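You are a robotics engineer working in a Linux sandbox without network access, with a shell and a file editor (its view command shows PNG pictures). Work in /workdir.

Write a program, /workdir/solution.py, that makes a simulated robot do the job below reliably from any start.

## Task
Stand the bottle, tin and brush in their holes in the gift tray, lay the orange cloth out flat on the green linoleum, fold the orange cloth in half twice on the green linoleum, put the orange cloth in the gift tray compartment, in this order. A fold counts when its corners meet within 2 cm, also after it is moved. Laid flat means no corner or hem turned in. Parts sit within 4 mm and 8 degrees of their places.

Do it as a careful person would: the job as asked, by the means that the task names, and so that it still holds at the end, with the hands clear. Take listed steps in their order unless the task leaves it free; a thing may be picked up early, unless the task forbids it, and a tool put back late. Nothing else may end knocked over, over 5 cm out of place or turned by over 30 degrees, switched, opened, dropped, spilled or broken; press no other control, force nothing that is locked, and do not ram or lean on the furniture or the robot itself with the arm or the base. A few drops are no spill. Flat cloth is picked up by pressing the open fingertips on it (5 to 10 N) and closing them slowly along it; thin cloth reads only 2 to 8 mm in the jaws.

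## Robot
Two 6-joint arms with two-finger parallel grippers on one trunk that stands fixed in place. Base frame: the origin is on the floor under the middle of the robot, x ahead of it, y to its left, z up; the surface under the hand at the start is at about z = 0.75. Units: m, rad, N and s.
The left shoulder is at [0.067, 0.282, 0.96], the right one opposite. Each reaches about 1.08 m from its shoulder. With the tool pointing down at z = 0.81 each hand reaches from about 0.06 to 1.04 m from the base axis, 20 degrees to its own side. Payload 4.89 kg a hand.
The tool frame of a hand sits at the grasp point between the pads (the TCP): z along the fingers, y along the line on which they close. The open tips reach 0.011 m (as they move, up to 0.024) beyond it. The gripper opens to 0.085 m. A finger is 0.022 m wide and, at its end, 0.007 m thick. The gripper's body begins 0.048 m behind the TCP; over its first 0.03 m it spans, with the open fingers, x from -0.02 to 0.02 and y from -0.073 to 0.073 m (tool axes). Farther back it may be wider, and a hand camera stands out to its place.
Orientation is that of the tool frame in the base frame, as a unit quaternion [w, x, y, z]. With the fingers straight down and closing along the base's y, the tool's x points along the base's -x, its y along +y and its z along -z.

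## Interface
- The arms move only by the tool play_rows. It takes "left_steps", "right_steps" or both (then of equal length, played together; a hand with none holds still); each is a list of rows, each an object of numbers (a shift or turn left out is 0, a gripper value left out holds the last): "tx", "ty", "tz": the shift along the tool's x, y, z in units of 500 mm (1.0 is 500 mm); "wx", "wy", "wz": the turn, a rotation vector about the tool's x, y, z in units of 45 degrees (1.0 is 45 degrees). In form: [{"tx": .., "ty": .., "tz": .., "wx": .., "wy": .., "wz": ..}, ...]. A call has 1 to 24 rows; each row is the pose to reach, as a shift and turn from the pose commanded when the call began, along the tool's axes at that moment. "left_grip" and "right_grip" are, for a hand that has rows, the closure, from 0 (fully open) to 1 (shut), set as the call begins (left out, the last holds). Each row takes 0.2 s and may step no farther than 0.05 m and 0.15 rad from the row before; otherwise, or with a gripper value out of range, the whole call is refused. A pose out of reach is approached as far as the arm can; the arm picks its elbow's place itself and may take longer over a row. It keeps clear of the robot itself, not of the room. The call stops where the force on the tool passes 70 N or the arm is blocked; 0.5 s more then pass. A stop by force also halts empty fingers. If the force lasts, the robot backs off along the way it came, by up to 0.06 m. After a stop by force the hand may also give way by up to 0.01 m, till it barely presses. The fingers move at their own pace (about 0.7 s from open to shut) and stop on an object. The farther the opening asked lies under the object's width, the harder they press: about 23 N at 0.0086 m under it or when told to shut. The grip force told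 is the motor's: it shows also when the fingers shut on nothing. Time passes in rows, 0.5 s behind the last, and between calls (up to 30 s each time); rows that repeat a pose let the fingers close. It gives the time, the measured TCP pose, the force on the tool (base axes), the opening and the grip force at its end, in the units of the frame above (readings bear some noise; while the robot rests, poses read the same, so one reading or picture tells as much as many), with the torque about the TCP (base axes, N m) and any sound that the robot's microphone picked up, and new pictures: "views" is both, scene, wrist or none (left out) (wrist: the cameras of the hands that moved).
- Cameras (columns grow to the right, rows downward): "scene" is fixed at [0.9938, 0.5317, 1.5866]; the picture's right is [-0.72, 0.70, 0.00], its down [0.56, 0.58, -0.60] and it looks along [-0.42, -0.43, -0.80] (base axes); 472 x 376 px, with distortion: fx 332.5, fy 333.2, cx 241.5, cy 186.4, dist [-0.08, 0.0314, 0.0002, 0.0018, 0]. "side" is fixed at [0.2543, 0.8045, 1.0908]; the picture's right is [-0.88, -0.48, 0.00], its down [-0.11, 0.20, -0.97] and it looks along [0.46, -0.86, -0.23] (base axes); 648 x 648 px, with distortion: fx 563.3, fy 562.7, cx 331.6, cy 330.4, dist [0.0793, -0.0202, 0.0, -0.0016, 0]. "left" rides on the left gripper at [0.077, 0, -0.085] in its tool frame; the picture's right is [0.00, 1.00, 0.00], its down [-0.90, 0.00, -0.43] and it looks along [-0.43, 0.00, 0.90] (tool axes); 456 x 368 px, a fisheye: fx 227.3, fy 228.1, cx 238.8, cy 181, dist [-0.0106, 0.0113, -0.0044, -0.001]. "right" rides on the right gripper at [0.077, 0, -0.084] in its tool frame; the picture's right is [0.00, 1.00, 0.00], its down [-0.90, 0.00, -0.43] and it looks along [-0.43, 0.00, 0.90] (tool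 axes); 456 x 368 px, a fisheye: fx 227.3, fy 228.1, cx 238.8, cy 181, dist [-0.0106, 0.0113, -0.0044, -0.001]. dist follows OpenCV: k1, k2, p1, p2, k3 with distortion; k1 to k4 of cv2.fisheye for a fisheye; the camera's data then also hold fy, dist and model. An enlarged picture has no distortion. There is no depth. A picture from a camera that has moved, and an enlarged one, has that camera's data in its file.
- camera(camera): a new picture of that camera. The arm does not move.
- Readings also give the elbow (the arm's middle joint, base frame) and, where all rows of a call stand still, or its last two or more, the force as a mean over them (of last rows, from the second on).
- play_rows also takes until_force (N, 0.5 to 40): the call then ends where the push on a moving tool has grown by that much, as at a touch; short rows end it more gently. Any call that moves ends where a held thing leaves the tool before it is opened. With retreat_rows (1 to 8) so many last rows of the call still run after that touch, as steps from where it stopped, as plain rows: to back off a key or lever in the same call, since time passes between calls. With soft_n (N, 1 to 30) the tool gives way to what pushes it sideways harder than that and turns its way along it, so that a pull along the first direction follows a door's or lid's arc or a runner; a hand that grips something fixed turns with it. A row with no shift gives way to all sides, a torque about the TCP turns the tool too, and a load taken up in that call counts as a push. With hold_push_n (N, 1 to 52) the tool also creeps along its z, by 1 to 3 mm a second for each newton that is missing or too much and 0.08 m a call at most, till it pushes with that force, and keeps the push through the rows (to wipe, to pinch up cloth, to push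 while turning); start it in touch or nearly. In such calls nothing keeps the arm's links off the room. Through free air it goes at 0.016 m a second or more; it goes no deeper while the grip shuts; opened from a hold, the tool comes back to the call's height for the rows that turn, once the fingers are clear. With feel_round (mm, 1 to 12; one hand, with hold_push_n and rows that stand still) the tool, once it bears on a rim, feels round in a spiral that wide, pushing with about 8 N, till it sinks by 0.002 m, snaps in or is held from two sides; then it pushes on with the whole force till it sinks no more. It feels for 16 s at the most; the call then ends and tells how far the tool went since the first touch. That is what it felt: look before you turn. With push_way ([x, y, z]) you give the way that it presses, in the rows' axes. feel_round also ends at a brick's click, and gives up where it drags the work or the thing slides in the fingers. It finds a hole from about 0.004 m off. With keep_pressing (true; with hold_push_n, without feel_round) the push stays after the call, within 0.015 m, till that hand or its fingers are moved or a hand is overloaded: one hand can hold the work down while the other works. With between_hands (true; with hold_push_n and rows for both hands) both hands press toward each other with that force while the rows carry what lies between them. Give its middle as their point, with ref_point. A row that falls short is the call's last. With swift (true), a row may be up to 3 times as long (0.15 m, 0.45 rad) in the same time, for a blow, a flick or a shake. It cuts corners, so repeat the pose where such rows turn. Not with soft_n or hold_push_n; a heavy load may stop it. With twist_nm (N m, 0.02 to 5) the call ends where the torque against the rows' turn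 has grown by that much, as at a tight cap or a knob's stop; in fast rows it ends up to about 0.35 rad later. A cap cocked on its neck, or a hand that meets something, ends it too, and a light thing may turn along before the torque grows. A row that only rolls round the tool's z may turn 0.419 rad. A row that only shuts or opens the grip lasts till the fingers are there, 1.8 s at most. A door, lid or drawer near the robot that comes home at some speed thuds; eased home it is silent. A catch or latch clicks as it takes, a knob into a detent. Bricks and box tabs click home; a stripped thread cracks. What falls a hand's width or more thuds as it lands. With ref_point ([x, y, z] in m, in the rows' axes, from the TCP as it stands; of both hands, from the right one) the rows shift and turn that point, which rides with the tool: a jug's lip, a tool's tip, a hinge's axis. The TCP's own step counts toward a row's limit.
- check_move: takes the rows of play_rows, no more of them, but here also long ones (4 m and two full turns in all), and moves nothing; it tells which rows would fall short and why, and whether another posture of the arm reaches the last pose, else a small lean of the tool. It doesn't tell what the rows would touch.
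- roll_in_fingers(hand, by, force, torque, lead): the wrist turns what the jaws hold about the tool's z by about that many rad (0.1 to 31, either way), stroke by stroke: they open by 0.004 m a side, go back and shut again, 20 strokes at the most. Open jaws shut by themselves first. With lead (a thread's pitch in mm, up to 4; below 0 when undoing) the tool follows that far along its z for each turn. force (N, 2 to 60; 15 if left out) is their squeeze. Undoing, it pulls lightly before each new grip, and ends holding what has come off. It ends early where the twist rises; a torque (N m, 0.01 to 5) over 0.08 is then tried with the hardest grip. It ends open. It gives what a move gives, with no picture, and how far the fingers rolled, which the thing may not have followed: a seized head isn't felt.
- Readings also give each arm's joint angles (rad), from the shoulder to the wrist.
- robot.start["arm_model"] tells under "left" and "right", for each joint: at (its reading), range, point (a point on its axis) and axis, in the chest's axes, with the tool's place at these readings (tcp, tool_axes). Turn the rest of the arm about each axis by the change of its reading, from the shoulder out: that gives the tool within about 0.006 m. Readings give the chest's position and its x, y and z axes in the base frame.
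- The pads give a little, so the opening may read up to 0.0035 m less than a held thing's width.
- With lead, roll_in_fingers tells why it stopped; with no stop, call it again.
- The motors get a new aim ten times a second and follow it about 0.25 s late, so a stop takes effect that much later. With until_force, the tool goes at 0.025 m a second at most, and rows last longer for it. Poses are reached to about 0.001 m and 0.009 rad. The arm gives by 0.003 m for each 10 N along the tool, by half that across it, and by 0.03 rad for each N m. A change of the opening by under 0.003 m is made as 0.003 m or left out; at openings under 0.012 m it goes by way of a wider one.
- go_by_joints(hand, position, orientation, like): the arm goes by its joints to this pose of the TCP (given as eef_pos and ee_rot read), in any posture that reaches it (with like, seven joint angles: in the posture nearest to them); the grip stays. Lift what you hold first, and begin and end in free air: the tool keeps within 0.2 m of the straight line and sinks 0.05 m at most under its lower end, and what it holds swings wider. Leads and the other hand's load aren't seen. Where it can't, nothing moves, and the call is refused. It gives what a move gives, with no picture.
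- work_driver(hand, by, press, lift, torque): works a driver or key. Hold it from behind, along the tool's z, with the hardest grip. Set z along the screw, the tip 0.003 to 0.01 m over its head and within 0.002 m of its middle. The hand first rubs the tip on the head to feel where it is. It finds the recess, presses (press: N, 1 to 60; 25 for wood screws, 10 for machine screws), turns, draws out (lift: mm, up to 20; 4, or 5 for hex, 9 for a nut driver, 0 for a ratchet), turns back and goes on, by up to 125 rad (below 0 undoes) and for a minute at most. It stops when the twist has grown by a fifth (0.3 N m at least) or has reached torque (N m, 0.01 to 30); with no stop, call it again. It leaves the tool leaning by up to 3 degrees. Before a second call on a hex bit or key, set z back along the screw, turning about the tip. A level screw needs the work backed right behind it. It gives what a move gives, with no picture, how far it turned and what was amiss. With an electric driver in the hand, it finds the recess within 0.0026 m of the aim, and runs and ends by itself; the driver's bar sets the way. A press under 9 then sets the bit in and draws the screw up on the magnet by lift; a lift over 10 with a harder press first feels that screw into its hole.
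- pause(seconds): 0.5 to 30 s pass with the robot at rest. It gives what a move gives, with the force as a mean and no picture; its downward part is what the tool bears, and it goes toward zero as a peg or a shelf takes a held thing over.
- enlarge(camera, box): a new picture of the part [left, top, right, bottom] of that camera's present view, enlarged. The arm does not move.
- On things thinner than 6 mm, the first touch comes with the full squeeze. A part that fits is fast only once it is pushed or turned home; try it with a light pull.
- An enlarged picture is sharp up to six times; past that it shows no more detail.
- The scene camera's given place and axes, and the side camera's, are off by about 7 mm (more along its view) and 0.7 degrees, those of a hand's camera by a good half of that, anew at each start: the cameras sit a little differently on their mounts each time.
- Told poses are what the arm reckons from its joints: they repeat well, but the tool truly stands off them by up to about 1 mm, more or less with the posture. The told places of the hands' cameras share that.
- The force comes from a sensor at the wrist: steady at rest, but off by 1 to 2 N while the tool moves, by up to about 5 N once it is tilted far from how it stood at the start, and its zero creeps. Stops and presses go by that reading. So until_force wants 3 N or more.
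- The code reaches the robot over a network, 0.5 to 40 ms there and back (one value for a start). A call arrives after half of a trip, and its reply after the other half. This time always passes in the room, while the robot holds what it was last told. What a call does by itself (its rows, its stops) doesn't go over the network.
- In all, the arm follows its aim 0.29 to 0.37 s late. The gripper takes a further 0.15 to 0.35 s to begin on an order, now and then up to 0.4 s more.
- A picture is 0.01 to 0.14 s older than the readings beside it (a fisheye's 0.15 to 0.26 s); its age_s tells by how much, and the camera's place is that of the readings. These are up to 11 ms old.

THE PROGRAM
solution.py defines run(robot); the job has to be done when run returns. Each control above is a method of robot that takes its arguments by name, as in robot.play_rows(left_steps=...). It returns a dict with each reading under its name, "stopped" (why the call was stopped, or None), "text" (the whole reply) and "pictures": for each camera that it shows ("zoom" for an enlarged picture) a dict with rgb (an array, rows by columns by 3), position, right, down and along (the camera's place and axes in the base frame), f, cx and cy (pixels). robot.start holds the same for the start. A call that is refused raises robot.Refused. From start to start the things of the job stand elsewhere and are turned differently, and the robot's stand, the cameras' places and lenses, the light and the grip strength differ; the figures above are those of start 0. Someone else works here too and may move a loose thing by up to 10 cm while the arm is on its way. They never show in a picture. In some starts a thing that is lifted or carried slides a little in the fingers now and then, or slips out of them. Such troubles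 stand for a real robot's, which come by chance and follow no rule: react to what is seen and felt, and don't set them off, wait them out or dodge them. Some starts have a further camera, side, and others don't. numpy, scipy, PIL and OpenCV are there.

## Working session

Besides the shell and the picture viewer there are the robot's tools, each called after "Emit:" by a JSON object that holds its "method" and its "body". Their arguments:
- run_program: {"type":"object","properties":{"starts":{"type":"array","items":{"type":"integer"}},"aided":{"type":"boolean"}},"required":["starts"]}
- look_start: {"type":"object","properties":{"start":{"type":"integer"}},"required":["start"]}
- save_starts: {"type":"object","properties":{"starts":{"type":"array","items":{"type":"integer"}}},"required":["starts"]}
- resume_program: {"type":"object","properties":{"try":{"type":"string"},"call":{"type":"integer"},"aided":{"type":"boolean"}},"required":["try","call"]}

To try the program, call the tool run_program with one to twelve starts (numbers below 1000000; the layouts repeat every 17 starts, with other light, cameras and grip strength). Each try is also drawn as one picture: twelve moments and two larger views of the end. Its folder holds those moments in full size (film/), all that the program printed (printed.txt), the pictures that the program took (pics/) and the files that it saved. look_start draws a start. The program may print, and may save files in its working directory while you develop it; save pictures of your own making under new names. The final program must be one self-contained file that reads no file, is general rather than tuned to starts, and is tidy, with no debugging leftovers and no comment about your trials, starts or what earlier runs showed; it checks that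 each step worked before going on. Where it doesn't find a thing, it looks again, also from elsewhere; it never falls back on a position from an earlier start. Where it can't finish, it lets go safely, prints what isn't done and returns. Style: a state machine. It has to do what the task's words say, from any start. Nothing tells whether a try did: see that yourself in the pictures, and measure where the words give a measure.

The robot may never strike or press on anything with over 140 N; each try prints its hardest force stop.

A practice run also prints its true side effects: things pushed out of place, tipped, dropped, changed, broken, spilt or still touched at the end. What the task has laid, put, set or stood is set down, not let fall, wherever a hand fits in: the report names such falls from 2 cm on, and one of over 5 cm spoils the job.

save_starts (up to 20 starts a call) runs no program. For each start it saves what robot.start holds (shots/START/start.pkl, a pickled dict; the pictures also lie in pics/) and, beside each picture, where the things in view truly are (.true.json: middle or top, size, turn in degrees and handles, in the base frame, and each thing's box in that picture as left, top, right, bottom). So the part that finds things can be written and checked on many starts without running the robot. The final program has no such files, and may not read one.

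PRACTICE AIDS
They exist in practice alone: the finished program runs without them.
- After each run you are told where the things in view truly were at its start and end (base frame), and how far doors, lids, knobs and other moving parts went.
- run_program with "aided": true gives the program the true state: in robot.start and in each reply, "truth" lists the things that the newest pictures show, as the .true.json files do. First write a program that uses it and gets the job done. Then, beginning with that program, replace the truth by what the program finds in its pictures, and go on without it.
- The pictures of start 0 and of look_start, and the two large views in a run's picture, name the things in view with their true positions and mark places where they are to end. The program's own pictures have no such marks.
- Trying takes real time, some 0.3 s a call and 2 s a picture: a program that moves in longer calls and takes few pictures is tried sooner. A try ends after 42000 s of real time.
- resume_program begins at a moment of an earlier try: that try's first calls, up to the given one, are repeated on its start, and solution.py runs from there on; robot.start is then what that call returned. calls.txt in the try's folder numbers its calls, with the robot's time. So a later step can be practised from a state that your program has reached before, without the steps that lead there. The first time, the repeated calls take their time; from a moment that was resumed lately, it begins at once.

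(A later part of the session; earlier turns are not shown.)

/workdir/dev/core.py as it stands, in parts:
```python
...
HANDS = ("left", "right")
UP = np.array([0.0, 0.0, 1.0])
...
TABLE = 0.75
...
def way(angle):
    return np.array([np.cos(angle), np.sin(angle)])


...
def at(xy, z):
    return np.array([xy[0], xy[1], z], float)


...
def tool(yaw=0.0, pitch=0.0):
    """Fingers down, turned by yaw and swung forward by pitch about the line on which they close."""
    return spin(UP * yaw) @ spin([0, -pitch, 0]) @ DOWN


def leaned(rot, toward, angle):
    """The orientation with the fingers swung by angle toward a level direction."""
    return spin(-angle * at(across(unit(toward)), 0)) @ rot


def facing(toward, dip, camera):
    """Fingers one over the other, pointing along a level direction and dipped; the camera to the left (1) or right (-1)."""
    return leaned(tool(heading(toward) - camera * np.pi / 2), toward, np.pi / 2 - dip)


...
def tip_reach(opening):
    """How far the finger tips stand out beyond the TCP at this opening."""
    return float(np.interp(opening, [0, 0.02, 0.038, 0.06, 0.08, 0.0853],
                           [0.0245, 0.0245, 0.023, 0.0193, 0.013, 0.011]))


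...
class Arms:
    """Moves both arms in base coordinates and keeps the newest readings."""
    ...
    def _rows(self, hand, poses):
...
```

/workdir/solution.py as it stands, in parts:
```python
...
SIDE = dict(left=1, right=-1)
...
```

```bash
cd /workdir; cat dev/cloth.py dev/fold.py
```

```text
# ---------------------------------------------------------------- handling the cloth

AHEAD = np.array([1.0, 0.0])
TIPS = tip_reach(0)


class Cloth:
    """Lays the cloth out, folds it and puts it away."""
    bite, lean, drop = 0.025, 0.75, 0.015

    def __init__(self, bench):
        self.bench, self.arms, self.eyes = bench, bench.arms, bench.eyes
        self.seen_at = None
        self.holding = []
        self.tried = []

    @property
    def place(self):
        return self.bench.on_lino(*CLOTH_PLACE)

    # ---- looking

    def _vantage(self, hand, xy, half):
        pos, home = at(xy, TABLE + 1.55 * np.max(half)), unit(self.arms.links[hand]["base"][:2] - xy)
        while self.arms.spare_reach(hand, pos, tool()) < 0.012:
            pos[:2] += 0.01 * home
        return pos, tool()

    def view(self, hand, xy, half, z=TABLE + 0.002):
        """Looks down on a patch with one hand, with the other out of the way unless it holds the cloth."""
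        goals = {h: self.bench.parked(h) for h in HANDS if h not in self.holding}
        self.bench.travel(FULL_OPENING, **dict(goals, **{hand: self._vantage(hand, xy, half)}))
        sheet = Sheet(self.eyes.close(hand, xy, half, z), xy, half, self.bench.lino, z)
        self.seen_at = sheet.middle
        return sheet

    def look(self):
        """Finds the cloth, wherever it lies, and gives a view of the whole of it."""
        places = [self.bench.on_lino(x, y) for x, y in ((0, 0.28), (0, 0), (0.05, -0.25), (0.15, 0.2))]
        places = [self.seen_at] * (self.seen_at is not None) + places
        for xy in places:
            for half in (0.19, 0.19, 0.24):
                try:
                    sheet = self.view("left" if xy[1] > self.bench.lino[1] - 0.12 else "right", xy, half)
                except NotSeen:
                    break
                if not sheet.hidden.any() or half > 0.2:
                    return sheet
                xy = sheet.middle
        raise Trouble("the cloth is not to be seen")

    # ---- taking hold and letting go

    def _stance(self, hand, xy, inward, opening, liked):
        """The pose with both finger tips on the table round xy, closing along inward."""
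        options = []
        for yaw in wrap(heading(inward) + np.array([-0.5, 0.5]) * np.pi):
            for pitch in (0, 0.1, -0.1, 0.2, -0.2, 0.35, -0.35):
                rot = tool(yaw, pitch)
                pos = at(xy, TABLE + 0.001 + 0.011 * abs(pitch)) - rot[:, 2] * tip_reach(opening)
                room = min(self.bench.room(hand, pos, rot, opening, self.bench.things),
                           2 * self.arms.spare_reach(hand, pos + UP * 0.04, rot), 0.008)
                options.append((room - 0.01 * abs(pitch) - 0.0002 * abs(yaw - liked) - (abs(yaw) > 2.3), len(options), pos, rot))
        if max(options)[0] < -0.002:
            raise Trouble("there is no room to pinch the cloth")
        return max(options)[2:]

    def pinch(self, grasps, opening, liked=0.0, creep=0.0):
        """Presses the open tips down round each hand's (place, way) and closes them along that way.

        With a creep of 0.5 the hand follows so that the finger ahead stays where it is.
        """
        arms, hands = self.arms, list(grasps)
        poses = {h: self._stance(h, xy, inward, opening, liked) for h, (xy, inward) in grasps.items()}
        raised = lambda by, **step: dict({h: (pos + UP * by, rot) for h, (pos, rot) in poses.items()}, **step)
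        idle = {h: self.bench.parked(h) for h in HANDS if h not in hands + self.holding}
        self.bench.travel(opening, **raised(0.06), **idle)
        self.bench.move(raised(0.02), raised(0.004, step=0.008))
        arms.grip(hands, None, 2, hold_push_n=7)
        for rest in np.linspace(opening, 0, int(opening / 0.02) + 2)[1:]:
            stop = {h: (arms.pos(h) + at(grasps[h][1], 0) * (opening - rest) * creep, None) for h in hands}
            arms.go(stop, rest=1, opening=rest, hold_push_n=7)
            opening = rest
        self.holding = self.holding + hands
        self.bench.move({h: (arms.pos(h) + UP * 0.008, None) for h in hands})
        self.check_hold()

    def nip(self, grasps, depth, liked=0.0):
        """For each hand's (point on the cloth's edge, way inward): one finger holds the cloth down at this depth
        while the other sweeps the edge up against it."""
        opening = depth + 0.009
        self.pinch({h: (edge + inward * (depth - opening / 2), inward) for h, (edge, inward) in grasps.items()},
                   opening, liked, 0.5)

    def check_hold(self):
        if any(self.arms.opening(h) < 0.0006 for h in self.holding):
            raise Trouble("the cloth is not in the fingers")

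    def carry(self, *stops, step=0.035, **options):
        """Takes the finger tips through the stops."""
        shifted = lambda tips, rot: (tips - rot[:, 2] * TIPS, rot)
        self.bench.move(*[{h: shifted(*leg) if h in HANDS else leg for h, leg in stop.items()} for stop in stops],
                        step=step, **options)
        self.check_hold()

    def release(self, hands, outward, draw=0.037):
        """Opens the fingers a little and draws them out sideways, so that what they held falls that way."""
        arms = self.arms
        arms.grip(hands, 0.016)
        self.holding = [h for h in self.holding if h not in hands]
        out = {h: arms.pos(h) + at(outward, 0) * draw + UP * 0.004 for h in hands}
        self.bench.move(dict({h: (out[h], None) for h in hands}, step=0.013), {h: (out[h] + UP * 0.08, None) for h in hands})

    def let_go(self):
        """Lays down on the linoleum whatever of the cloth a hand still holds."""
        arms = self.arms
        held = [h for h in self.holding if arms.opening(h) > 0.0006]
        empty = [h for h in HANDS if h not in held]
        if empty:
            arms.go({h: (at(arms.pos(h), max(arms.pos(h)[2], TABLE + 0.12)), None) for h in empty}, opening=0.04)
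        if held:
            tips = np.mean([arms.tips(h) for h in held], 0)
            shift = np.zeros(2) if tips[2] < TABLE + 0.04 else self.place + (-0.05, 0.08 * (len(held) == 1)) - tips[:2]
            if shift.any():
                self.bench.travel(**{h: self.bench.parked(h) for h in empty})
                arms.go({h: (arms.pos(h) + at(shift, 0), None) for h in held})
            arms.go({h: (arms.pos(h) + UP * (TABLE + 0.015 - arms.tips(h)[2]), None) for h in held}, step=0.03)
            arms.grip(held, 0.04)
            arms.go({h: (arms.pos(h) + UP * 0.1, None) for h in held})
            self.seen_at = tips[:2] + shift
        self.holding = []

    # ---- laying out

    def _abreast(self, x, z, span, rots, y=None):
        y = self.place[1] if y is None else y
        return {h: (np.array([x, y + side * span / 2, z]), rots[h]) for h, side in zip(HANDS, (1, -1))}

    def _tauten(self, most):
        """Moves the hands apart until the cloth between them is taut; gives the span at which it just is."""
        apart = unit(self.arms.tips("left") - self.arms.tips("right"))
        self.arms.go(dict(left=(self.arms.pos("left") + apart * most, None)), step=0.003, until_force=3)
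        self.check_hold()
        return norm(self.arms.tips("left") - self.arms.tips("right")) - 0.006

    def trail(self, corner):
        """Lifts the cloth by a corner with the left hand and draws it out to the left; gives a view of it."""
        self.nip(dict(left=(corner.xy, corner.inward)), 0.028)
        x, y = self.bench.on_lino(-0.06, 0.01)
        rot, rising = leaned(tool(), (0, -1), 0.4), at((2 * self.arms.tips("left")[:2] + (x, y)) / 3, TABLE + 0.2)
        self.carry(dict(left=(rising, self.arms.rot("left"))), dict(left=(np.array([x, y, TABLE + 0.4]), rot)), step=0.045, rest=2)
        self.carry(dict(left=(np.array([x, y + 0.12, TABLE + 0.32]), rot)), dict(left=(np.array([x, y + 0.39, TABLE + 0.02]), rot)))
        return self.view("right", np.array([x, y + 0.15]), (0.16, 0.21))

    def far_end(self, sheet):
        """The index of the outline's point farthest from the left hand, and how far that is."""
        distance = np.linalg.norm(sheet.line - self.arms.tips("left")[:2], axis=1)
        return int(np.argmax(distance)), float(distance.max())

    def neighbour(self, sheet):
        """A clean corner at the other end of a hem that comes from the left hand, or None."""
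        tips, options = self.arms.tips("left")[:2], []
        for corner in sheet.corners:
            span = tips - corner.xy
            if CLOTH - 0.075 < norm(span) < CLOTH + 0.005 and max(u @ unit(span) for u in corner.hems) > 0.9:
                options.append((corner.flaw - 5 * min(corner.run, 0.1), len(options), corner))
        return min(options)[2] if options and min(options)[0] < 1.8 else None

    def spread(self, sheet):
        """Takes the hem near the far end with the right hand and lays the cloth down askew, which bares a corner."""
        arms, end = self.arms, self.far_end(sheet)[0]
        axis = unit(sheet.line[end] - arms.tips("left")[:2])
        index = max((end + 85, end - 85), key=lambda i: abs(across(axis) @ (sheet.line[i % len(sheet.line)] - sheet.line[end])))
        edge, along = fit_line(sheet.stretch(index, -14, 15))
        self.nip(dict(right=(edge, across(along))), 0.03)
        span = (arms.tips("left") - arms.tips("right"))[:2]
        rots = {h: spin(UP * wrap(np.pi / 2 - heading(span))) @ arms.rot(h) for h in HANDS}
        x, y = self.bench.on_lino(-0.16, 0.14)
        self.carry(self._abreast(x, TABLE + 0.27, norm(span) - 0.01, rots, y))
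        span = self._tauten(0.05)
        self.carry(self._abreast(x + 0.08, TABLE + 0.16, span, rots, y), self._abreast(x + 0.21, TABLE + 0.02, span, rots, y), step=0.03)
        arms.grip(["right"], 0.04)
        self.holding.remove("right")
        self.bench.move(dict(right=(arms.pos("right") + UP * 0.07, None)))
        return self.view("right", np.array([x + 0.1, y - 0.02]), (0.18, 0.2))

    def hem_grasp(self, corner, other):
        """The grasp just beside a corner, square to the hem that leads toward the other place."""
        along, inward = sorted(corner.hems, key=lambda u: -u @ unit(other - corner.xy))
        inward = across(along) * np.sign(across(along) @ inward)
        return corner.xy + along * 0.013, inward

    def drape(self, span=None):
        """Hangs the cloth from both hands and lays it down toward the robot."""
        arms = self.arms
        line = (arms.tips("left") - arms.tips("right"))[:2]
        yaws = {h: yaw_of(arms.rot(h)) + wrap(np.pi / 2 - heading(line)) for h in HANDS}
        yaws = {h: np.pi / 2 * np.sign(yaw) * (abs(yaw) > 0.6) for h, yaw in yaws.items()}
        rots = {h: leaned(tool(yaws[h]), AHEAD, max(self.lean, 0.7)) for h in HANDS}
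        length = CLOTH - self.bite
        far, near = self.place[0] + CLOTH / 2 + 0.035, self.place[0] - CLOTH / 2 + self.bite
        top = TABLE + length + 0.025
        while min(arms.spare_reach(h, p - r[:, 2] * TIPS, r) for h, (p, r) in self._abreast(far, top, norm(line), rots).items()) < 0.004:
            far -= 0.005
        hang = self._abreast(far, top, span or norm(line) - 0.012, rots)
        far -= 0.01
        self.carry({h: (arms.tips(h) + (hang[h][0] - arms.tips(h)) * (0.1, 0.1, 0.3), arms.rot(h)) for h in HANDS}, hang, rest=2)
        span = span or self._tauten(0.05)
        rots = {h: leaned(tool(yaws[h]), AHEAD, self.lean) for h in HANDS}
        arc = [self._abreast(far + (near - far) * t - 0.025 * np.sin(np.pi * t), TABLE + length + (self.drop - length) * t, span, rots)
               for t in np.linspace(0, 1, 14)]
        self.carry(*arc, step=0.045)
        self.release(HANDS, -AHEAD)
        self.seen_at = self.place

    def open_out(self, sheet):
        """Gets hold of two neighbouring corners of a crumpled cloth and lays it down by them."""
        def doubt(corner):
            tried = sum(norm(corner.xy - xy) < 0.02 for xy in self.tried)
            return corner.flaw + 3 * tried + 3 * (np.abs(corner.xy - self.bench.on_lino(0.1, 0)) > (0.295, 0.455)).any()

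        corner = min(sheet.corners, key=doubt, default=None) or Corner(sheet, 0)
        self.tried.append(corner.xy)
        for _ in range(3):
            sheet = self.trail(corner)
            end, length = self.far_end(sheet)
            if length > 0.33:
                break
            corner = Corner(sheet, end)
            self.let_go()
        else:
            raise Trouble("no corner of the cloth is to be had")
        for _ in range(2):
            corner = self.neighbour(sheet)
            if corner:
                break
            sheet = self.spread(sheet)
        else:
            corner = self.neighbour(sheet)
        if not corner:
            raise Trouble("no second corner of the cloth shows")
        self.nip(dict(right=(corner.xy, corner.inward)), 0.028)
        self.drape()

    def lay_again(self, left, right):
        grasps = dict(left=self.hem_grasp(left, right.xy), right=self.hem_grasp(right, left.xy))
        self.nip(grasps, self.bite, -np.pi / 2)
        self.drape(CLOTH - 0.028 if norm(left.xy - right.xy) > CLOTH - 0.008 else None)

    def smooth(self, corners):
        """Strokes a raised corner outward with each hand's shut finger tips and presses it down."""
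        def tips(depth, z, **step):
            return dict({h: (at(xy + inward * depth, TABLE + z + TIPS), tool(wrap(heading(inward) - np.pi / 2, np.pi)))
                         for h, (xy, inward) in corners.items()}, **step)
        idle = {h: self.bench.parked(h) for h in HANDS if h not in corners}
        self.bench.travel(0, **tips(0.05, 0.05), **idle)
        self.bench.move(tips(0.05, 0.02), tips(0.05, 0.004, step=0.008), tips(0.006, 0.004, step=0.011), rest=1)
        self.arms.grip(list(corners), None, 3, hold_push_n=10)
        self.bench.move(tips(0.006, 0.05))

    # ---- folding

    def lay_over(self, ends, outward, length, level=TABLE, top=None):
        """Lays down what hangs by this length from the fingers, drawing it outward until they are over the ends."""
        arms = self.arms
        rots = {h: leaned(arms.rot(h), -outward, self.lean) for h in ends}

        def stop(t, z=None):
            back = (length + 0.015) * (1 - t) - 0.1 * length * np.sin(np.pi * max(t, 0))
            return {h: (at(end - outward * back, z or level + length + (self.drop - length) * t), rots[h]) for h, end in ends.items()}
        top = level + length + 0.025
        self.carry({h: (at(arms.tips(h), top), arms.rot(h)) for h in ends}, stop(-0.2, top), step=0.025, rest=2)
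        self.hang()
        self.carry(*[stop(t) for t in np.linspace(0, 1, 9)])
        self.release(list(ends), outward)

    def hang(self):
        pass


SIDE = dict(left=1, right=-1)


class Folder(Cloth):
    def press(self, hands, force):
        """Lets hands that hover just over the cloth sink until they bear on it."""
        free = {h: self.arms.force(h)[2] for h in hands}
        for _ in range(4):
            self.arms.grip(hands, None, 3, hold_push_n=force)
            if all(self.arms.force(h)[2] - free[h] > 0.55 * force for h in hands):
                break

    def glide(self, start, end, turn, opening=0.06):
        """Presses on the cloth at start and slides it as a whole, turning it."""
        arms, z = self.arms, TABLE + tip_reach(opening)
        hand = max(HANDS, key=lambda h: min(arms.spare_reach(h, at(xy, z + 0.05), tool()) for xy in (start, end)))
        idle = {h: self.bench.parked(h) for h in HANDS if h != hand}
        self.bench.travel(opening, **{hand: (at(start, z + 0.06), tool(-turn / 2))}, **idle)
        self.bench.move({hand: (at(start, z + 0.025), None)}, {hand: (at(start, z + 0.007), None), "step": 0.009})
        self.press([hand], 6)
        arms.go({hand: (at(end, arms.pos(hand)[2]), tool(turn / 2))}, step=0.014, rest=1, hold_push_n=6)
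        self.bench.lift_off([hand], 0.05)

    def fold(self, left, right, opening, splay, over_edge=False):
        arms, line = self.arms, unit(left - right)
        spots = dict(left=left - line * 0.02, right=right + line * 0.02)
        grasp = lambda h, turn: leaned(tool(turn - SIDE[h] * np.pi / 2), -SIDE[h] * way(turn + np.pi / 2), splay)
        rots = {h: grasp(h, heading(line) - np.pi / 2) for h in HANDS}
        raised = lambda by, **step: dict({h: (at(spots[h], TABLE + by + 0.011 * splay) - rots[h][:, 2] * tip_reach(opening), rots[h]) for h in HANDS}, **step)
        self.bench.travel(opening, **raised(0.06))
        self.bench.move(raised(0.025), raised(0.007, step=0.009))
        self.press(HANDS, 7)
        for rest in np.linspace(opening, 0, int(opening / 0.02) + 2)[1:]:
            arms.grip(HANDS, rest, 1, hold_push_n=7)
        self.holding = list(HANDS)
        self.bench.move({h: (arms.pos(h) + UP * 0.008, None) for h in HANDS})
        self.check_hold(); self.hang()
        span, length = norm(spots["left"] - spots["right"]), CLOTH / 2 - opening / 2 + 0.012
        y = (left + right)[1] / 2
        if over_edge:
            edge = self.bench.lino[0] - 0.205
            leant = lambda a: {h: leaned(grasp(h, 0), AHEAD, a) for h in HANDS}
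            top = TABLE + length + 0.025
            self.carry({h: (at(arms.tips(h), top), rots[h]) for h in HANDS}, self._abreast(edge - 0.04, top, span, leant(0), y), step=0.025, rest=3)
            self.carry(self._abreast(edge - 0.04, TABLE + 0.06, span, leant(0), y), rest=1)
            self.hang()
            self.carry(self._abreast(edge + 0.03, TABLE + 0.045, span, leant(-0.5), y), self._abreast(edge + length + 0.02, TABLE + 0.016, span, leant(-0.7), y), step=0.02)
            self.release(HANDS, AHEAD, opening / 2 + 0.012)
            return
        leant = {h: leaned(grasp(h, 0), AHEAD, self.lean) for h in HANDS}
        near, top = self.bench.lino[0] - 0.145 + opening / 2, TABLE + length + 0.02
        self.carry({h: (at(arms.tips(h), top), rots[h]) for h in HANDS}, self._abreast(near + 0.24, top, span, leant, y), step=0.03, rest=2)
        self.hang()
        self.carry(self._abreast(near + 0.11, top - 0.05, span, leant, y), self._abreast(near, TABLE + 0.015, span, leant, y), step=0.035)
        self.release(HANDS, -AHEAD, opening / 2 + 0.012)

    def scoop(self, hand, xy, dip=0.35):
        """Takes what overhangs the table's near edge at xy by its faces, lifting it on the lower finger."""
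        arms, rot = self.arms, facing(AHEAD, dip, SIDE[hand] * -1)
        down = rot[:, 1] * -np.sign(rot[2, 1])
        pose = lambda out, z, w: {hand: (at(xy - AHEAD * out, TABLE + z) - rot[:, 2] * tip_reach(w) - down * w / 2, rot)}
        idle = {h: self.bench.parked(h) for h in HANDS if h != hand}
        self.bench.travel(FULL_OPENING, **pose(0.06, 0.06, FULL_OPENING), **idle)
        self.bench.move(pose(0.07, -0.05, FULL_OPENING), dict(pose(0.012, -0.05, FULL_OPENING), step=0.02))
        self.eyes.wide(hand)
        self.bench.move(pose(0.013, -0.012, FULL_OPENING), step=0.02)
        self.eyes.wide(hand)
        for w, z in ((0.05, -0.008), (0.02, -0.004), (0, 0)):
            arms.go(pose(0.011 if w else 0.008, z, w), rest=2, opening=w)
        self.holding = [hand]
        self.eyes.wide(hand)
        self.check_hold()

    def lay_in(self, hand, depth):
        arms, tray = self.arms, self.bench.things["tray"]
        middle, floor, half = tray.world(COMPARTMENT[0]), TABLE + 0.005, CLOTH / np.sqrt(8)
        length, options = 2 * half - depth, []
        for k in range(4):
            inward = way(tray.yaw + np.pi / 4 + k * np.pi / 2)
            rot = facing(inward, 0.82, -SIDE[hand])
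            end = middle + inward * (0.008 - half + depth)
            path = [at(end + inward * d, floor + z) for d, z in ((length + 0.04, length + 0.04), (length - 0.02, length - 0.005), (length * 0.4, length * 0.5), (0, 0.016))]
            room = min(self.bench.room(hand, p - rot[:, 2] * TIPS, rot, 0.015, self.bench.others("tray")) for p in path)
            options.append((room + 0.005 * inward[0], k, inward, rot, path))
        _, _, inward, rot, path = max(options)
        start, level = arms.tips(hand), facing(AHEAD, 0.82, -SIDE[hand])
        self.carry({hand: (start + UP * 0.02, arms.rot(hand))}, {hand: (start + (0.05, 0, 0.11), level)}, {hand: (at(start + (0.12, 0, 0), path[0][2]), level)}, {hand: (path[0], rot)}, step=0.03, rest=3)
        self.hang()
        self.carry(*[{hand: (p, rot)} for p in path[1:]], step=0.025)
        self.hang()
        arms.grip([hand], 0.014)
        self.holding = []
        arms.go({hand: (arms.pos(hand) + at(-inward * (depth + 0.002), 0.016), None)}, step=0.012)
        self.bench.lift_off([hand], 0.08)
```

```bash
cd /workdir; cat dev/devutil2.py dev/hooks.py dev/rbase.py dev/r7.py dev/r5.py dev/lib.py dev/v.py dev/p1.py; ls; ls tries 2>/dev/null | tail -5
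```

```text
import pickle
np.set_printoptions(precision=3,suppress=True,linewidth=200)
_L=np.array([[0.5717, 0.3119], [0.5701, 0.2628], [0.5339, 0.1709], [0.5731, 0.3537], [0.5213, 0.2053], [0.659, 0.3645], [0.5023, 0.2487], [0.5265, 0.3383], [0.5378, 0.1563], [0.5463, 0.1248], [0.523, 0.2002], [0.5354, 0.166], [0.5997, 0.2222], [0.5335, 0.1715], [0.5541, 0.083], [0.5757, 0.2309], [0.5512, 0.1]])
def layout(s): return int(np.argmin(np.linalg.norm(_L-np.array(s['left_eef_pos'][:2]),axis=1)))
def thing(r,name):
    for x in r.get('truth',[]):
        if x['name']==name: return x
_n=[0]
def keep(tag,**d):
    _n[0]+=1; pickle.dump(d,open('d%03d_%s.pkl'%(_n[0],tag),'wb'))
_log=open('log.txt','w')
def log(*a): print(*a,file=_log,flush=True)
_ARM={'left': {'at': [-0.05114, 0.03787, 0.0, 1.64009, 1.67761, 1.57027, -0.05271], 'range': [[-2.96706, 2.96706], [-1.65806, 1.95477], [0.0, 0.0], [0.03491, 2.86234], [-1.15192, 4.76475], [-2.96706, 2.96706], [-3.05433, 3.05433]], 'point': [[0.06, 0.42, 0.0], [0.0671, 0.2822, 0.0], [0.0671, 0.2822, 0.0], [0.0765, 0.4138, 0.4247], [0.4657, 0.4338, 0.3827], [0.4722, 0.3069, 0.3827], [0.572, 0.312, 0.2827]], 'axis': [[0.0, 0.0, -1.0], [-0.0512, 0.9987, 0.0], [0.0, 0.0, 0.0], [-0.0512, 0.9987, 0.0], [0.0512, -0.9987, 0.0], [0.9987, 0.0512, -0.0005], [0.0004, 0.0005, 1.0]], 'slides': [False, False, False, False, False, False, False], 'tcp': [0.572, 0.3119, 0.1406], 'tool_axes': [[-1.0, 0.0015, 0.0004], [0.0015, 1.0, -0.0005], [-0.0004, -0.0005, -1.0]]}, 'right': {'at': [-0.00297, 0.24365, 0.0, 1.44251, 1.68686, 1.57027, -0.00349], 'range': [[-2.96706, 2.96706], [-1.65806, 1.95477], [0.0, 0.0], [0.03491, 2.86234], [-1.15192, 4.76475], [-2.96706, 2.96706], [-3.05433, 3.05433]], 'point': [[0.06, -0.42, 0.0], [0.0604, -0.282, 0.0], [0.0604, -0.282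, 0.0], [0.1626, -0.4133, 0.4124], [0.5519, -0.4144, 0.3673], [0.5523, -0.2874, 0.3673], [0.6524, -0.2877, 0.2674]], 'axis': [[0.0, 0.0, 1.0], [0.0029, 1.0, 0.0], [0.0, 0.0, 0.0], [0.0029, 1.0, 0.0], [-0.0029, -1.0, 0.0], [-1.0, 0.0029, -0.0007], [0.0007, 0.0005, -1.0]], 'slides': [False, False, False, False, False, False, False], 'tcp': [0.6525, -0.2876, 0.1254], 'tool_axes': [[-1.0, -0.0005, -0.0007], [-0.0005, 1.0, 0.0005], [0.0007, 0.0005, -1.0]]}}

class Spy:
    """dev only: logs calls, keeps pictures, knows the truth for comparison"""
    def __init__(s,robot,B):
        s.TR={t['name']:t for t in robot.start.get('truth',[])}; s.B=B; A=s.A=B.arms; s.out=[]; s.tag='x'
        oc=A.call
        def call(name,**a):
            r=oc(name,**a)
            for t in r.get('truth') or []: s.TR[t['name']]=t
            if name=='play_rows':
                hs=[h for h in HANDS if h+'_steps' in a]
                log('  %.1f'%r['time'],len(a[hs[0]+'_steps']),{k:(round(v,2) if isinstance(v,float) else v) for k,v in a.items() if 'steps' not in k},*['%s %s F%s w%.1f'%(h[0],A.tips(h).round(4),A.force(h).round(1),A.opening(h)*1000) for h in hs],r.get('stopped') or '')
            return r
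        A.call=call
        for f in('wide','close'):
            def w(*a,_f=getattr(B.eyes,f),_n=f):
                p=_f(*a); keep(s.tag+'_'+_n+a[0][0],pic=p,truth=list(s.TR.values()),args=a,lino=B.lino,state={h:(A.pos(h),A.rot(h),A.opening(h)) for h in HANDS}); return p
            setattr(B.eyes,f,w)
    def cloth(s):
        t=s.TR['orange cloth']; return np.array(t['own_corners']),t['lies_open']
    def gap(s,h,tag):
        r=s.A.call('enlarge',camera=h,box=[179,170,299,270]); keep(tag+'_gap'+h[0],pic=r['pictures']['zoom'])
    def side(s,tag):
        try: r=s.A.call('camera',camera='side'); keep(tag+'_side',pic=r['pictures']['side'],truth=r.get('truth'))
        except Exception as e: pass
    def trace(s,obj,*names):
        for n in names:
            def w(*a,_f=getattr(obj,n),_n=n,**k):
                log('>',_n,'#%d'%_n_()); s.tag=_n if _n not in('view','pinch') else s.tag
                return _f(*a,**k)
            setattr(obj,n,w)
def _n_(): return _n[0]
def resumed(robot):
    if 'arm_model' not in robot.start: robot.start['arm_model']=_ARM
    robot.start.setdefault('chest position',[0,0,0.96])
    robot.start['pictures']={h:robot.camera(camera=h)['pictures'][h] for h in HANDS}

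class Lab:
    def __init__(s,robot,lino):
        resumed(robot); s.B=B=Bench(robot); s.C=Folder(B); s.A=B.arms; s.S=Spy(robot,B); B.lino=np.array(lino)
        for h in HANDS: B.eyes.tint[h]=lino_tint(B.eyes.wide(h),B.lino,0.19)
        s.C.hang=lambda:s.peek('hang')
    def say(s,tag):
        oc,lo=s.S.cloth()
        print(tag,lo,' '.join('(%d,%d,%d)'%tuple(np.round((p-(0.7,0.15,0.75))*1000)) for p in oc),'top%d'%((s.S.TR['orange cloth']['top_z']-0.75)*1000),'w',[round(s.A.opening(h)*1000,1) for h in HANDS]); return oc
    def peek(s,tag):
        s.S.side(tag); return s.say(tag)
    def look(s,tag,xy,half=0.18,hand='left',z=TABLE+0.002):
        s.S.tag=tag; sh=s.C.view(hand,np.array(xy),half,z); return s.say(tag),sh
def box(sh):
    b=cv2.boxPoints(cv2.minAreaRect(sh.line.astype(np.float32)*1000))/1000
    return b[np.argsort([heading(p-b.mean(0)) for p in b])]
def run(robot):
    import traceback
    try: trial(robot)
    except Exception as e: print(traceback.format_exc()[-700:])
def trial(robot):
    L=Lab(robot,(0.74,0.12)); A,B,C=L.A,L.B,L.C; edge=0.535; T=Tray(B)
    oc,sh=L.look('0',(0.69,0.16),0.17); b=box(sh); c=b.mean(0)
    C.glide(c,np.array([0.72,0.13]),wrap(np.pi-heading(b[3]+b[2]-b[0]-b[1])))
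    oc,sh=L.look('g2',(0.72,0.13),0.17); b=box(sh)
    C.fold((b[2]+b[3])/2,(b[0]+b[1])/2,0.08,0.2)
    oc,sh=L.look('f2',(0.67,0.13),0.12); b=box(sh); c=b.mean(0)
    k=b[np.argmin(np.linalg.norm(b-oc[:,:2].mean(0),axis=1))]
    C.glide(c,np.array([edge-0.045+norm(k-c),0.13]),wrap(np.pi-heading(k-c)),0.05)
    oc,sh=L.look('g3',(edge+0.05,0.13),0.13)
    B.things['tray']=Pose((0.945,-0.146),np.radians(-27)); T.find(); T.slide(np.array([-0.097,0.056]))
    C.scoop('right',np.array([edge,0.13])); L.peek('scooped')
    C.lay_in('right',0.037)
    L.look('end',B.things['tray'].world(COMPARTMENT[0]),0.14,'right',TABLE+0.01)
def glide(L,hand,start,end,turn,opening=0.06):
    A,B=L.A,L.B; yaw=-turn/2
    idle={h:B.parked(h) for h in HANDS if h!=hand}
    z=TABLE+tip_reach(opening)
    B.travel(opening,**{hand:(at(start,z+0.05),tool(yaw))},**idle)
    B.move({hand:(at(start,z+0.02),None)},{hand:(at(start,z+0.005),None),'step':0.008})
    f0=A.force(hand)[2]
    for _ in range(4):
        A.grip([hand],None,3,hold_push_n=6)
        if A.force(hand)[2]-f0>3.5: break
    A.go({hand:(at(end,A.pos(hand)[2]),tool(yaw+turn))},step=0.014,rest=1,hold_push_n=6)
    B.lift_off([hand],0.05)
def clasp(L,grasps,dip=0.6,opening=0.06):
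    A,B,C=L.A,L.B,L.C
    P={h:(at(xy,TABLE-0.005)-facing(d,dip,cam)[:,2]*TIPS,facing(d,dip,cam)) for h,(xy,d,cam) in grasps.items()}
    back=lambda b,u:{h:(p-r[:,2]*b+UP*u,r) for h,(p,r) in P.items()}
    idle={h:B.parked(h) for h in HANDS if h not in P}
    B.travel(opening,**back(0.06,0.08),**idle)
    B.move(back(0.06,0),dict(back(0,0),step=0.02)); L.peek('at')
    for h in P: L.B.eyes.wide(h)
    A.grip(list(P),0); C.holding=list(P); L.peek('clasped')
def release(L,outs,draw=0.04):
    A,B,C=L.A,L.B,L.C; hs=list(outs)
    A.grip(hs,0.014); C.holding=[]
    A.go({h:(A.pos(h)+at(outs[h],0)*draw+UP*0.003,None) for h in hs},step=0.013); B.lift_off(hs,0.08)
def fold(L,edge,near,far,s=1.0):
    """near, far: dict hand -> corner xy"""
    A,B,C=L.A,L.B,L.C; sg=dict(left=1,right=-1)
    G={h:(np.array([edge-0.013,near[h][1]-sg[h]*0.02]),way(-sg[h]*s),-sg[h]) for h in HANDS}
    clasp(L,G)
    t0={h:A.tips(h) for h in HANDS}; dep={h:t0[h][:2]-near[h] for h in HANDS}; print('dep',dep)
    t1={h:far[h]+dep[h]*(-1,1) for h in HANDS}; half=np.mean([t1[h][0]-t0[h][0] for h in HANDS])/2
    d1={h:way(np.pi+sg[h]*s) for h in HANDS}
    R={h:[A.rot(h),leaned(tool(sg[h]*np.pi/2),(0,-sg[h]),0.75),facing(d1[h],0.82,sg[h])] for h in HANDS}
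    def stop(t,z):
        o={}
        for h in HANDS:
            a,b,u=(R[h][0],R[h][1],2*t) if t<0.5 else (R[h][1],R[h][2],2*t-1)
            o[h]=(at(t0[h][:2]+(t1[h]-t0[h][:2])*t,z),a@spin(Rotation.from_matrix(a.T@b).as_rotvec()*u))
        return o
    prof=lambda t:TABLE+0.016*t+np.interp(t,[0,0.1,0.25,0.5,0.75,0.9,1],[0,0.3,0.65,0.88,0.65,0.3,0])*half
    C.carry(dict({h:(t0[h]+UP*0.015,R[h][0]) for h in HANDS}),*[stop(t,prof(t)) for t in(0.1,0.25,0.5)],step=0.025); L.peek('top')
    C.carry(*[stop(t,prof(t)) for t in(0.75,0.9,1)],step=0.025); L.peek('down')
    for h in HANDS: L.B.eyes.wide(h)
    release(L,{h:-d1[h] for h in HANDS})
def trial(robot):
    L=Lab(robot,(0.74,0.12)); A,B,C=L.A,L.B,L.C; edge=0.535
    oc=L.peek('0'); order=np.argsort([heading(p[:2]-oc[:,:2].mean(0)) for p in oc]); P=oc[order,:2]; c=P.mean(0)
    turn=-heading(P[1]+P[2]-P[0]-P[3]); off=np.array([-0.03,0])
    glide(L,'left',c+off,np.array([edge-0.036+0.138,0.13])+off,turn)
    P=L.look('g1',(edge+0.11,0.13),0.17)[0][order,:2]
    fold(L,edge,dict(left=P[3],right=P[0]),dict(left=P[2],right=P[1]))
    oc,sh=L.look('f1',(edge+0.17,0.13),0.17); b=box(sh); P=oc[order,:2]; c=b.mean(0)
    turn=np.pi-heading(P[3]+P[2]-P[0]-P[1])-2*np.pi; turn=wrap(turn)
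    glide(L,'left',c,np.array([edge-0.036+0.138,0.1]),turn)
    oc,sh=L.look('g2',(edge+0.11,0.1),0.17); b=box(sh); print(b)
    fold(L,edge,dict(left=b[3],right=b[0]),dict(left=b[2],right=b[1]))
    oc,sh=L.look('f2',(edge+0.17,0.1),0.12); b=box(sh); c=b.mean(0)
    turn=wrap(np.pi-heading(oc[:,:2].mean(0)-c))
    glide(L,'left',c,np.array([edge-0.045+0.098,0.1]),turn,0.05)
    oc,sh=L.look('g3',(edge+0.05,0.1),0.13)
import sys,glob,pickle,re,os
for _f in ('core','calib','things','bench','parts','clothvis'): exec(open('/workdir/dev/%s.py'%_f).read())
from mont import montage
np.set_printoptions(precision=3,suppress=True,linewidth=220)
def get(run,start,n):
    return pickle.load(open(glob.glob('/workdir/runs/%s_start%s/d%03d_*.pkl'%(run,start,n))[0],'rb'))
def every(run,tags='.*'):
    for d in sorted(glob.glob(f'/workdir/runs/{run}_start*'),key=lambda d:int(d.split('start')[-1])):
        for f in sorted(glob.glob(d+'/d*.pkl')):
            b=os.path.basename(f)
            if re.fullmatch(tags,b[5:-4]): yield int(d.split('start')[-1]),int(b[1:4]),b[5:-4],pickle.load(open(f,'rb'))
def show(ims,cols,size,labels=None): cv2.imwrite('/workdir/dev/m.png',montage([np.ascontiguousarray(i[...,::-1]) if i.ndim==3 else i for i in ims],cols,size,labels))
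"""v.py RUN tags size cols [starts] [n0-n1]: montage of kept pictures, plan views with true corners"""
from lib import *
def draw(d):
    pic=d['pic']; t=[x for x in d.get('truth') or [] if x['name']=='orange cloth']
    a=d.get('args')
    if a and len(a)>=3:
        P=Plan(pic,a[1],a[2],a[3] if len(a)>3 else TABLE,0.0007 if np.max(a[2])<0.15 else 0.001); im=P.rgb.copy(); px=P.pixel
    else:
        im=pic['rgb'].copy(); px=lambda p:project(pic,p)
        if t and not a:
            u=px(np.array(t[0]['centre'])); r=int(0.17*pic['f']/norm(pic['position']-t[0]['centre'])); o=np.maximum(u.astype(int)-r,0)
            sub=im[o[1]:o[1]+2*r,o[0]:o[0]+2*r]
            if sub.size: im=sub.copy(); px=lambda p:project(pic,p)-o
    if t:
        for i,k in enumerate(t[0]['own_corners']):
            u=tuple(px(np.array(k)).round().astype(int)); cv2.circle(im,u,2,(0,0,255),-1); cv2.putText(im,str(i),u,0,.45,(255,255,255))
    return im
if __name__=='__main__':
    st=[int(x) for x in sys.argv[5].split(',')] if len(sys.argv)>5 and sys.argv[5]!='all' else None
    lo,hi=map(int,sys.argv[6].split('-')) if len(sys.argv)>6 else (0,999)
    F=[(s,n,t,d) for s,n,t,d in every(sys.argv[1],sys.argv[2]) if (not st or s in st) and lo<=n<=hi]
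    print(len(F)); show([draw(f[3]) for f in F],int(sys.argv[4]),int(sys.argv[3]),['%d:%d %s'%(f[0],f[1],f[2].split('_')[0][:6]+f[2][-1]) for f in F])

def run(robot):
    import traceback
    B=Bench(robot); T=Tray(B); A=B.arms; out=[]
    N={'tray':'oak gift tray','bottle':'oil bottle','tin':'beeswax tin','brush':'wax brush','scrap':'scrap tray','chair':'doll chair'}
    TR={t['name']:t for t in robot.start.get('truth',[])}
    oc=A.call
    def call(name,**a):
        r=oc(name,**a)
        for t in r.get('truth') or []: TR[t['name']]=t
        if name=='play_rows': log('  %.1f'%r['time'],{k:v for k,v in a.items() if 'steps' not in k},A.pos('right').round(4),A.force('right').round(1),round(A.opening('right'),4),r['right_grasp_force'],r.get('stopped'), r['text'].split('\n')[0][:300] if 'feel_round' in a else '')
        return r
    A.call=call
    for f in('wide','close'):
        def w(*a,_f=getattr(B.eyes,f),_n=f):
            p=_f(*a); keep(_n+a[0],pic=p,truth=list(TR.values())); return p
        setattr(B.eyes,f,w)
    global fit_edges,locate
    fe,lo=fit_edges,locate
    def err(n,p): return ((p.xy-TR[N[n]]['centre'][:2])*1000).round(1),round(np.degrees(wrap(p.yaw-np.radians(TR[N[n]]['yaw']),np.pi)),1)
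    def fit_edges(n,*a):
        p,q=fe(n,*a); log('fit',n,_n[0],'%.2f z%.4f'%(q,getattr(fit_edges,'level',0)),*(err(n,p) if N.get(n) in TR else [p.xy])); return p,q
    def locate(n,*a,**k):
        p,q=lo(n,*a,**k); log('loc',n,_n[0],'%.2f'%q,*(err(n,p) if N.get(n) in TR else [p.xy])); return p,q
    try:
        B.find_lino(); B.survey(); log('lino',B.lino,B.eyes.fix); T.find()
        s=T.shift_for_reach(); log('shift',s)
        if norm(s)>0: T.slide(s)
        for n in PARTS:
            for i in range(3):
                try:
                    g=T.take(n); log('took',n,g); T.set_in(n,*g); T.check(n); log('DONE',n,TR[N[n]],TR[N['tray']]); break
                except Trouble as e:
                    out.append(str(e)); log('TROUBLE',e); A.grip(['right'],0.085); A.go(dict(right=(A.pos('right')+UP*0.1,None))); T.find()
        s=T.shift_for_cloth(); log('shift',s); out.append(str(s))
        if norm(s)>0: T.slide(s)
        log('shifted',T.shifted)
        if norm(T.shifted)>0.02: T.slide(-T.shifted)
    except Exception as e:
        log(traceback.format_exc()); out.append(repr(e)[:150])
    print(T.filled,out)
dev
pics
runs
shots
solution.py
start0
```

```bash
cd /workdir; export PYTHONPATH=$PYTHONPATH:/workdir/dev:/workdir; ls runs | tr '\n' ' ' | cut -c1-1500; echo; cat runs/019*/printed.txt | cut -c1-220; ls runs/019*/ | tr '\n' ' '; python3 dev/v.py 019 '.*' 330 6
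```

```text
002_start0 003_start0 004_start10 004_start3 004_start5 004_start7 005_start7 006_start7 007_start0 007_start1 007_start10 007_start11 007_start2 007_start3 007_start4 007_start5 007_start6 007_start7 007_start8 007_start9 008_start4 009_start17 009_start18 009_start19 009_start20 009_start21 009_start22 009_start25 009_start27 009_start30 009_start31 010_start34 010_start35 010_start36 010_start37 010_start38 010_start39 010_start40 010_start41 010_start42 010_start43 010_start44 010_start45 011_start41 012_start41 013_start41 014_start41 015_start41 016_start41 017_start41 018_start41 019_start41 020_start41 

0 0.99 (139,-144,1) (-133,-125,1) (-127,141,1) (146,131,1) top9 w [85.1, 85.1]
g1 0.95 (81,-152,1) (-185,-152,-14) (-181,116,-25) (70,122,1) top7 w [84.8, 85.1]
at 0.95 (81,-152,1) (-185,-152,-14) (-181,116,-25) (70,122,1) top7 w [59.9, 60.5]
clasped 0.95 (77,-153,1) (-177,-144,6) (-170,100,-2) (67,121,1) top13 w [4.5, 2.5]
dep {'left': array([ 0.003, -0.022]), 'right': array([0.007, 0.021])}
top 0.53 (74,-152,1) (-52,-145,116) (-55,104,106) (66,121,1) top128 w [2.0, 2.0]
down 0.5 (74,-152,1) (73,-141,24) (61,105,16) (67,121,1) top33 w [2.0, 2.0]
f1 0.54 (74,-152,1) (85,-140,10) (85,119,13) (70,122,1) top13 w [84.8, 84.8]
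g2 0.52 (77,-3,1) (63,11,10) (-191,22,-16) (-177,2,-26) top11 w [85.1, 84.8]
[[0.513 0.029]
 [0.775 0.025]
 [0.778 0.172]
 [0.515 0.176]]
at 0.52 (77,-3,1) (63,11,10) (-191,22,-15) (-177,2,-26) top11 w [59.9, 59.9]
clasped 0.51 (75,-2,1) (62,11,11) (-179,5,2) (-171,3,-23) top11 w [4.5, 3.6]
dep {'left': array([ 0.007, -0.022]), 'right': array([0.009, 0.022])}
top 0.29 (72,0,1) (59,13,10) (-52,3,113) (-59,1,81) top133 w [2.5, 2.5]
down 0.26 (73,1,1) (59,13,11) (72,1,19) (36,-5,7) top30 w [2.0, 2.5]
f2 0.29 (73,1,1) (61,15,9) (95,18,1) (39,-9,8) top26 w [85.1, 85.1]
g3 0.29 (-180,-42,0) (-184,-61,4) (-196,-33,-17) (-154,-65,9) top26 w [85.1, 85.1]
calls.txt d001_x_widel.pkl d002_x_wider.pkl d003_0_side.pkl d004_g1_closel.pkl d005_at_side.pkl d006_g1_widel.pkl d007_g1_wider.pkl d008_clasped_side.pkl d009_top_side.pkl d010_down_side.pkl d011_g1_widel.pkl d012_g1_wider.pkl d013_f1_closel.pkl d014_g2_closel.pkl d015_at_side.pkl d016_g2_widel.pkl d017_g2_wider.pkl d018_clasped_side.pkl d019_top_side.pkl d020_down_side.pkl d021_g2_widel.pkl d022_g2_wider.pkl d023_f2_closel.pkl d024_g3_closel.pkl film film.png log.txt pics printed.txt solution.py 24
```

View /workdir/dev/m.png

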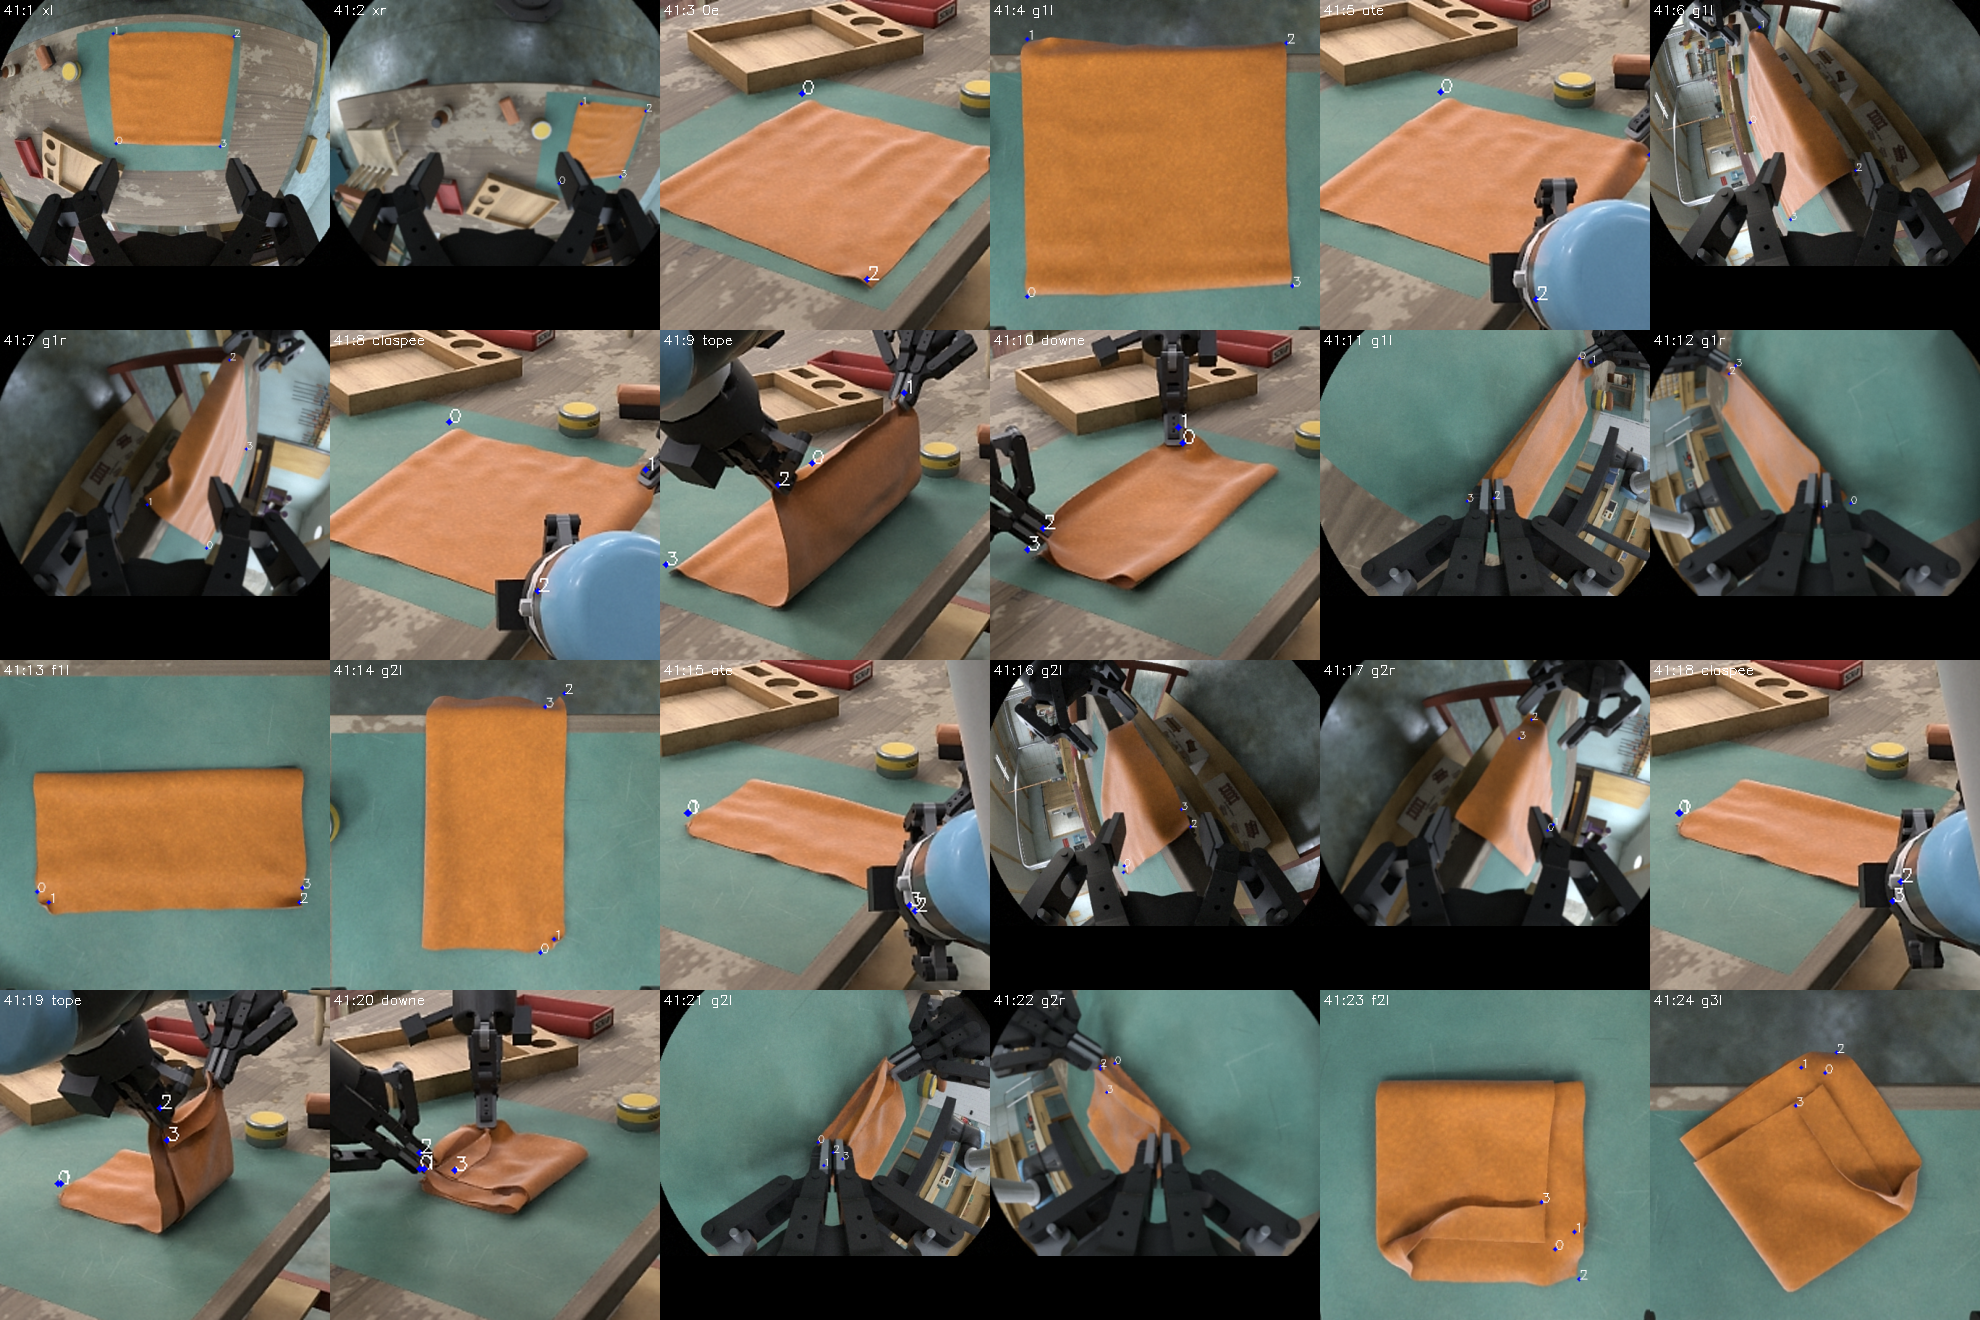

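```bash
cd /workdir
cat > dev/r8s.py <<'E'
def run(robot):
    A=Arms(robot); SIDE=dict(left=1,right=-1)
    def under(h,edge,y,s,dip,out,z,w):
        rot=facing(way(-SIDE[h]*s),dip,-SIDE[h]); down=rot[:,1]*-np.sign(rot[2,1])
        return np.array([edge-0.011*np.sin(s)-out,y,TABLE+z])-rot[:,2]*tip_reach(w)-down*w/2,rot
    def ok(h,poses):
        t=robot.check_move(**{h+'_steps':A._rows(h,poses)})['text']
        return '.' if 'every row is in reach' in t else ('B' if 'body' in t else 'J' if 'joint' in t else 'X')
    ys=dict(left=(-0.03,0.05,0.12,0.2,0.28),right=(-0.17,-0.1,-0.03,0.05,0.12))
    for h in HANDS:
        print(h,ys[h])
        for dip in (0.3,0.45):
            for s in (0.7,0.85,1.0):
                r=''
                for y in ys[h]:
                    p=under(h,0.535,y,s,dip,0.055,-0.05,0.085); q=under(h,0.535,y,s,dip,0.004,0,0)
                    r+=ok(h,[(p[0]+UP*0.12,p[1]),p,q])
                print(' dip',dip,'s',s,r)
        for s in (0.7,0.85,1.0):
            r=''
            for edge in (0.535,0.585):
                for y in ys[h]:
                    sg=SIDE[h]; m=leaned(tool(sg*np.pi/2),(0,-sg),s); e=facing(way(np.pi+sg*s),0.82,sg)
                    p=np.array([edge+0.205,y,TABLE+0.016])-e[:,2]*0.0245
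                    r+=ok(h,[(np.array([edge+0.1,y+sg*0.02,0.9]),m),(p,e),(p+at(-way(np.pi+sg*s)*0.04,0.003),e),(p+at(-way(np.pi+sg*s)*0.04,0.06),e)])
                r+=' '
            print(' end s',s,r)
E
cd dev; cat core.py r8s.py > ../solution.py
```

```text
(no output)
```

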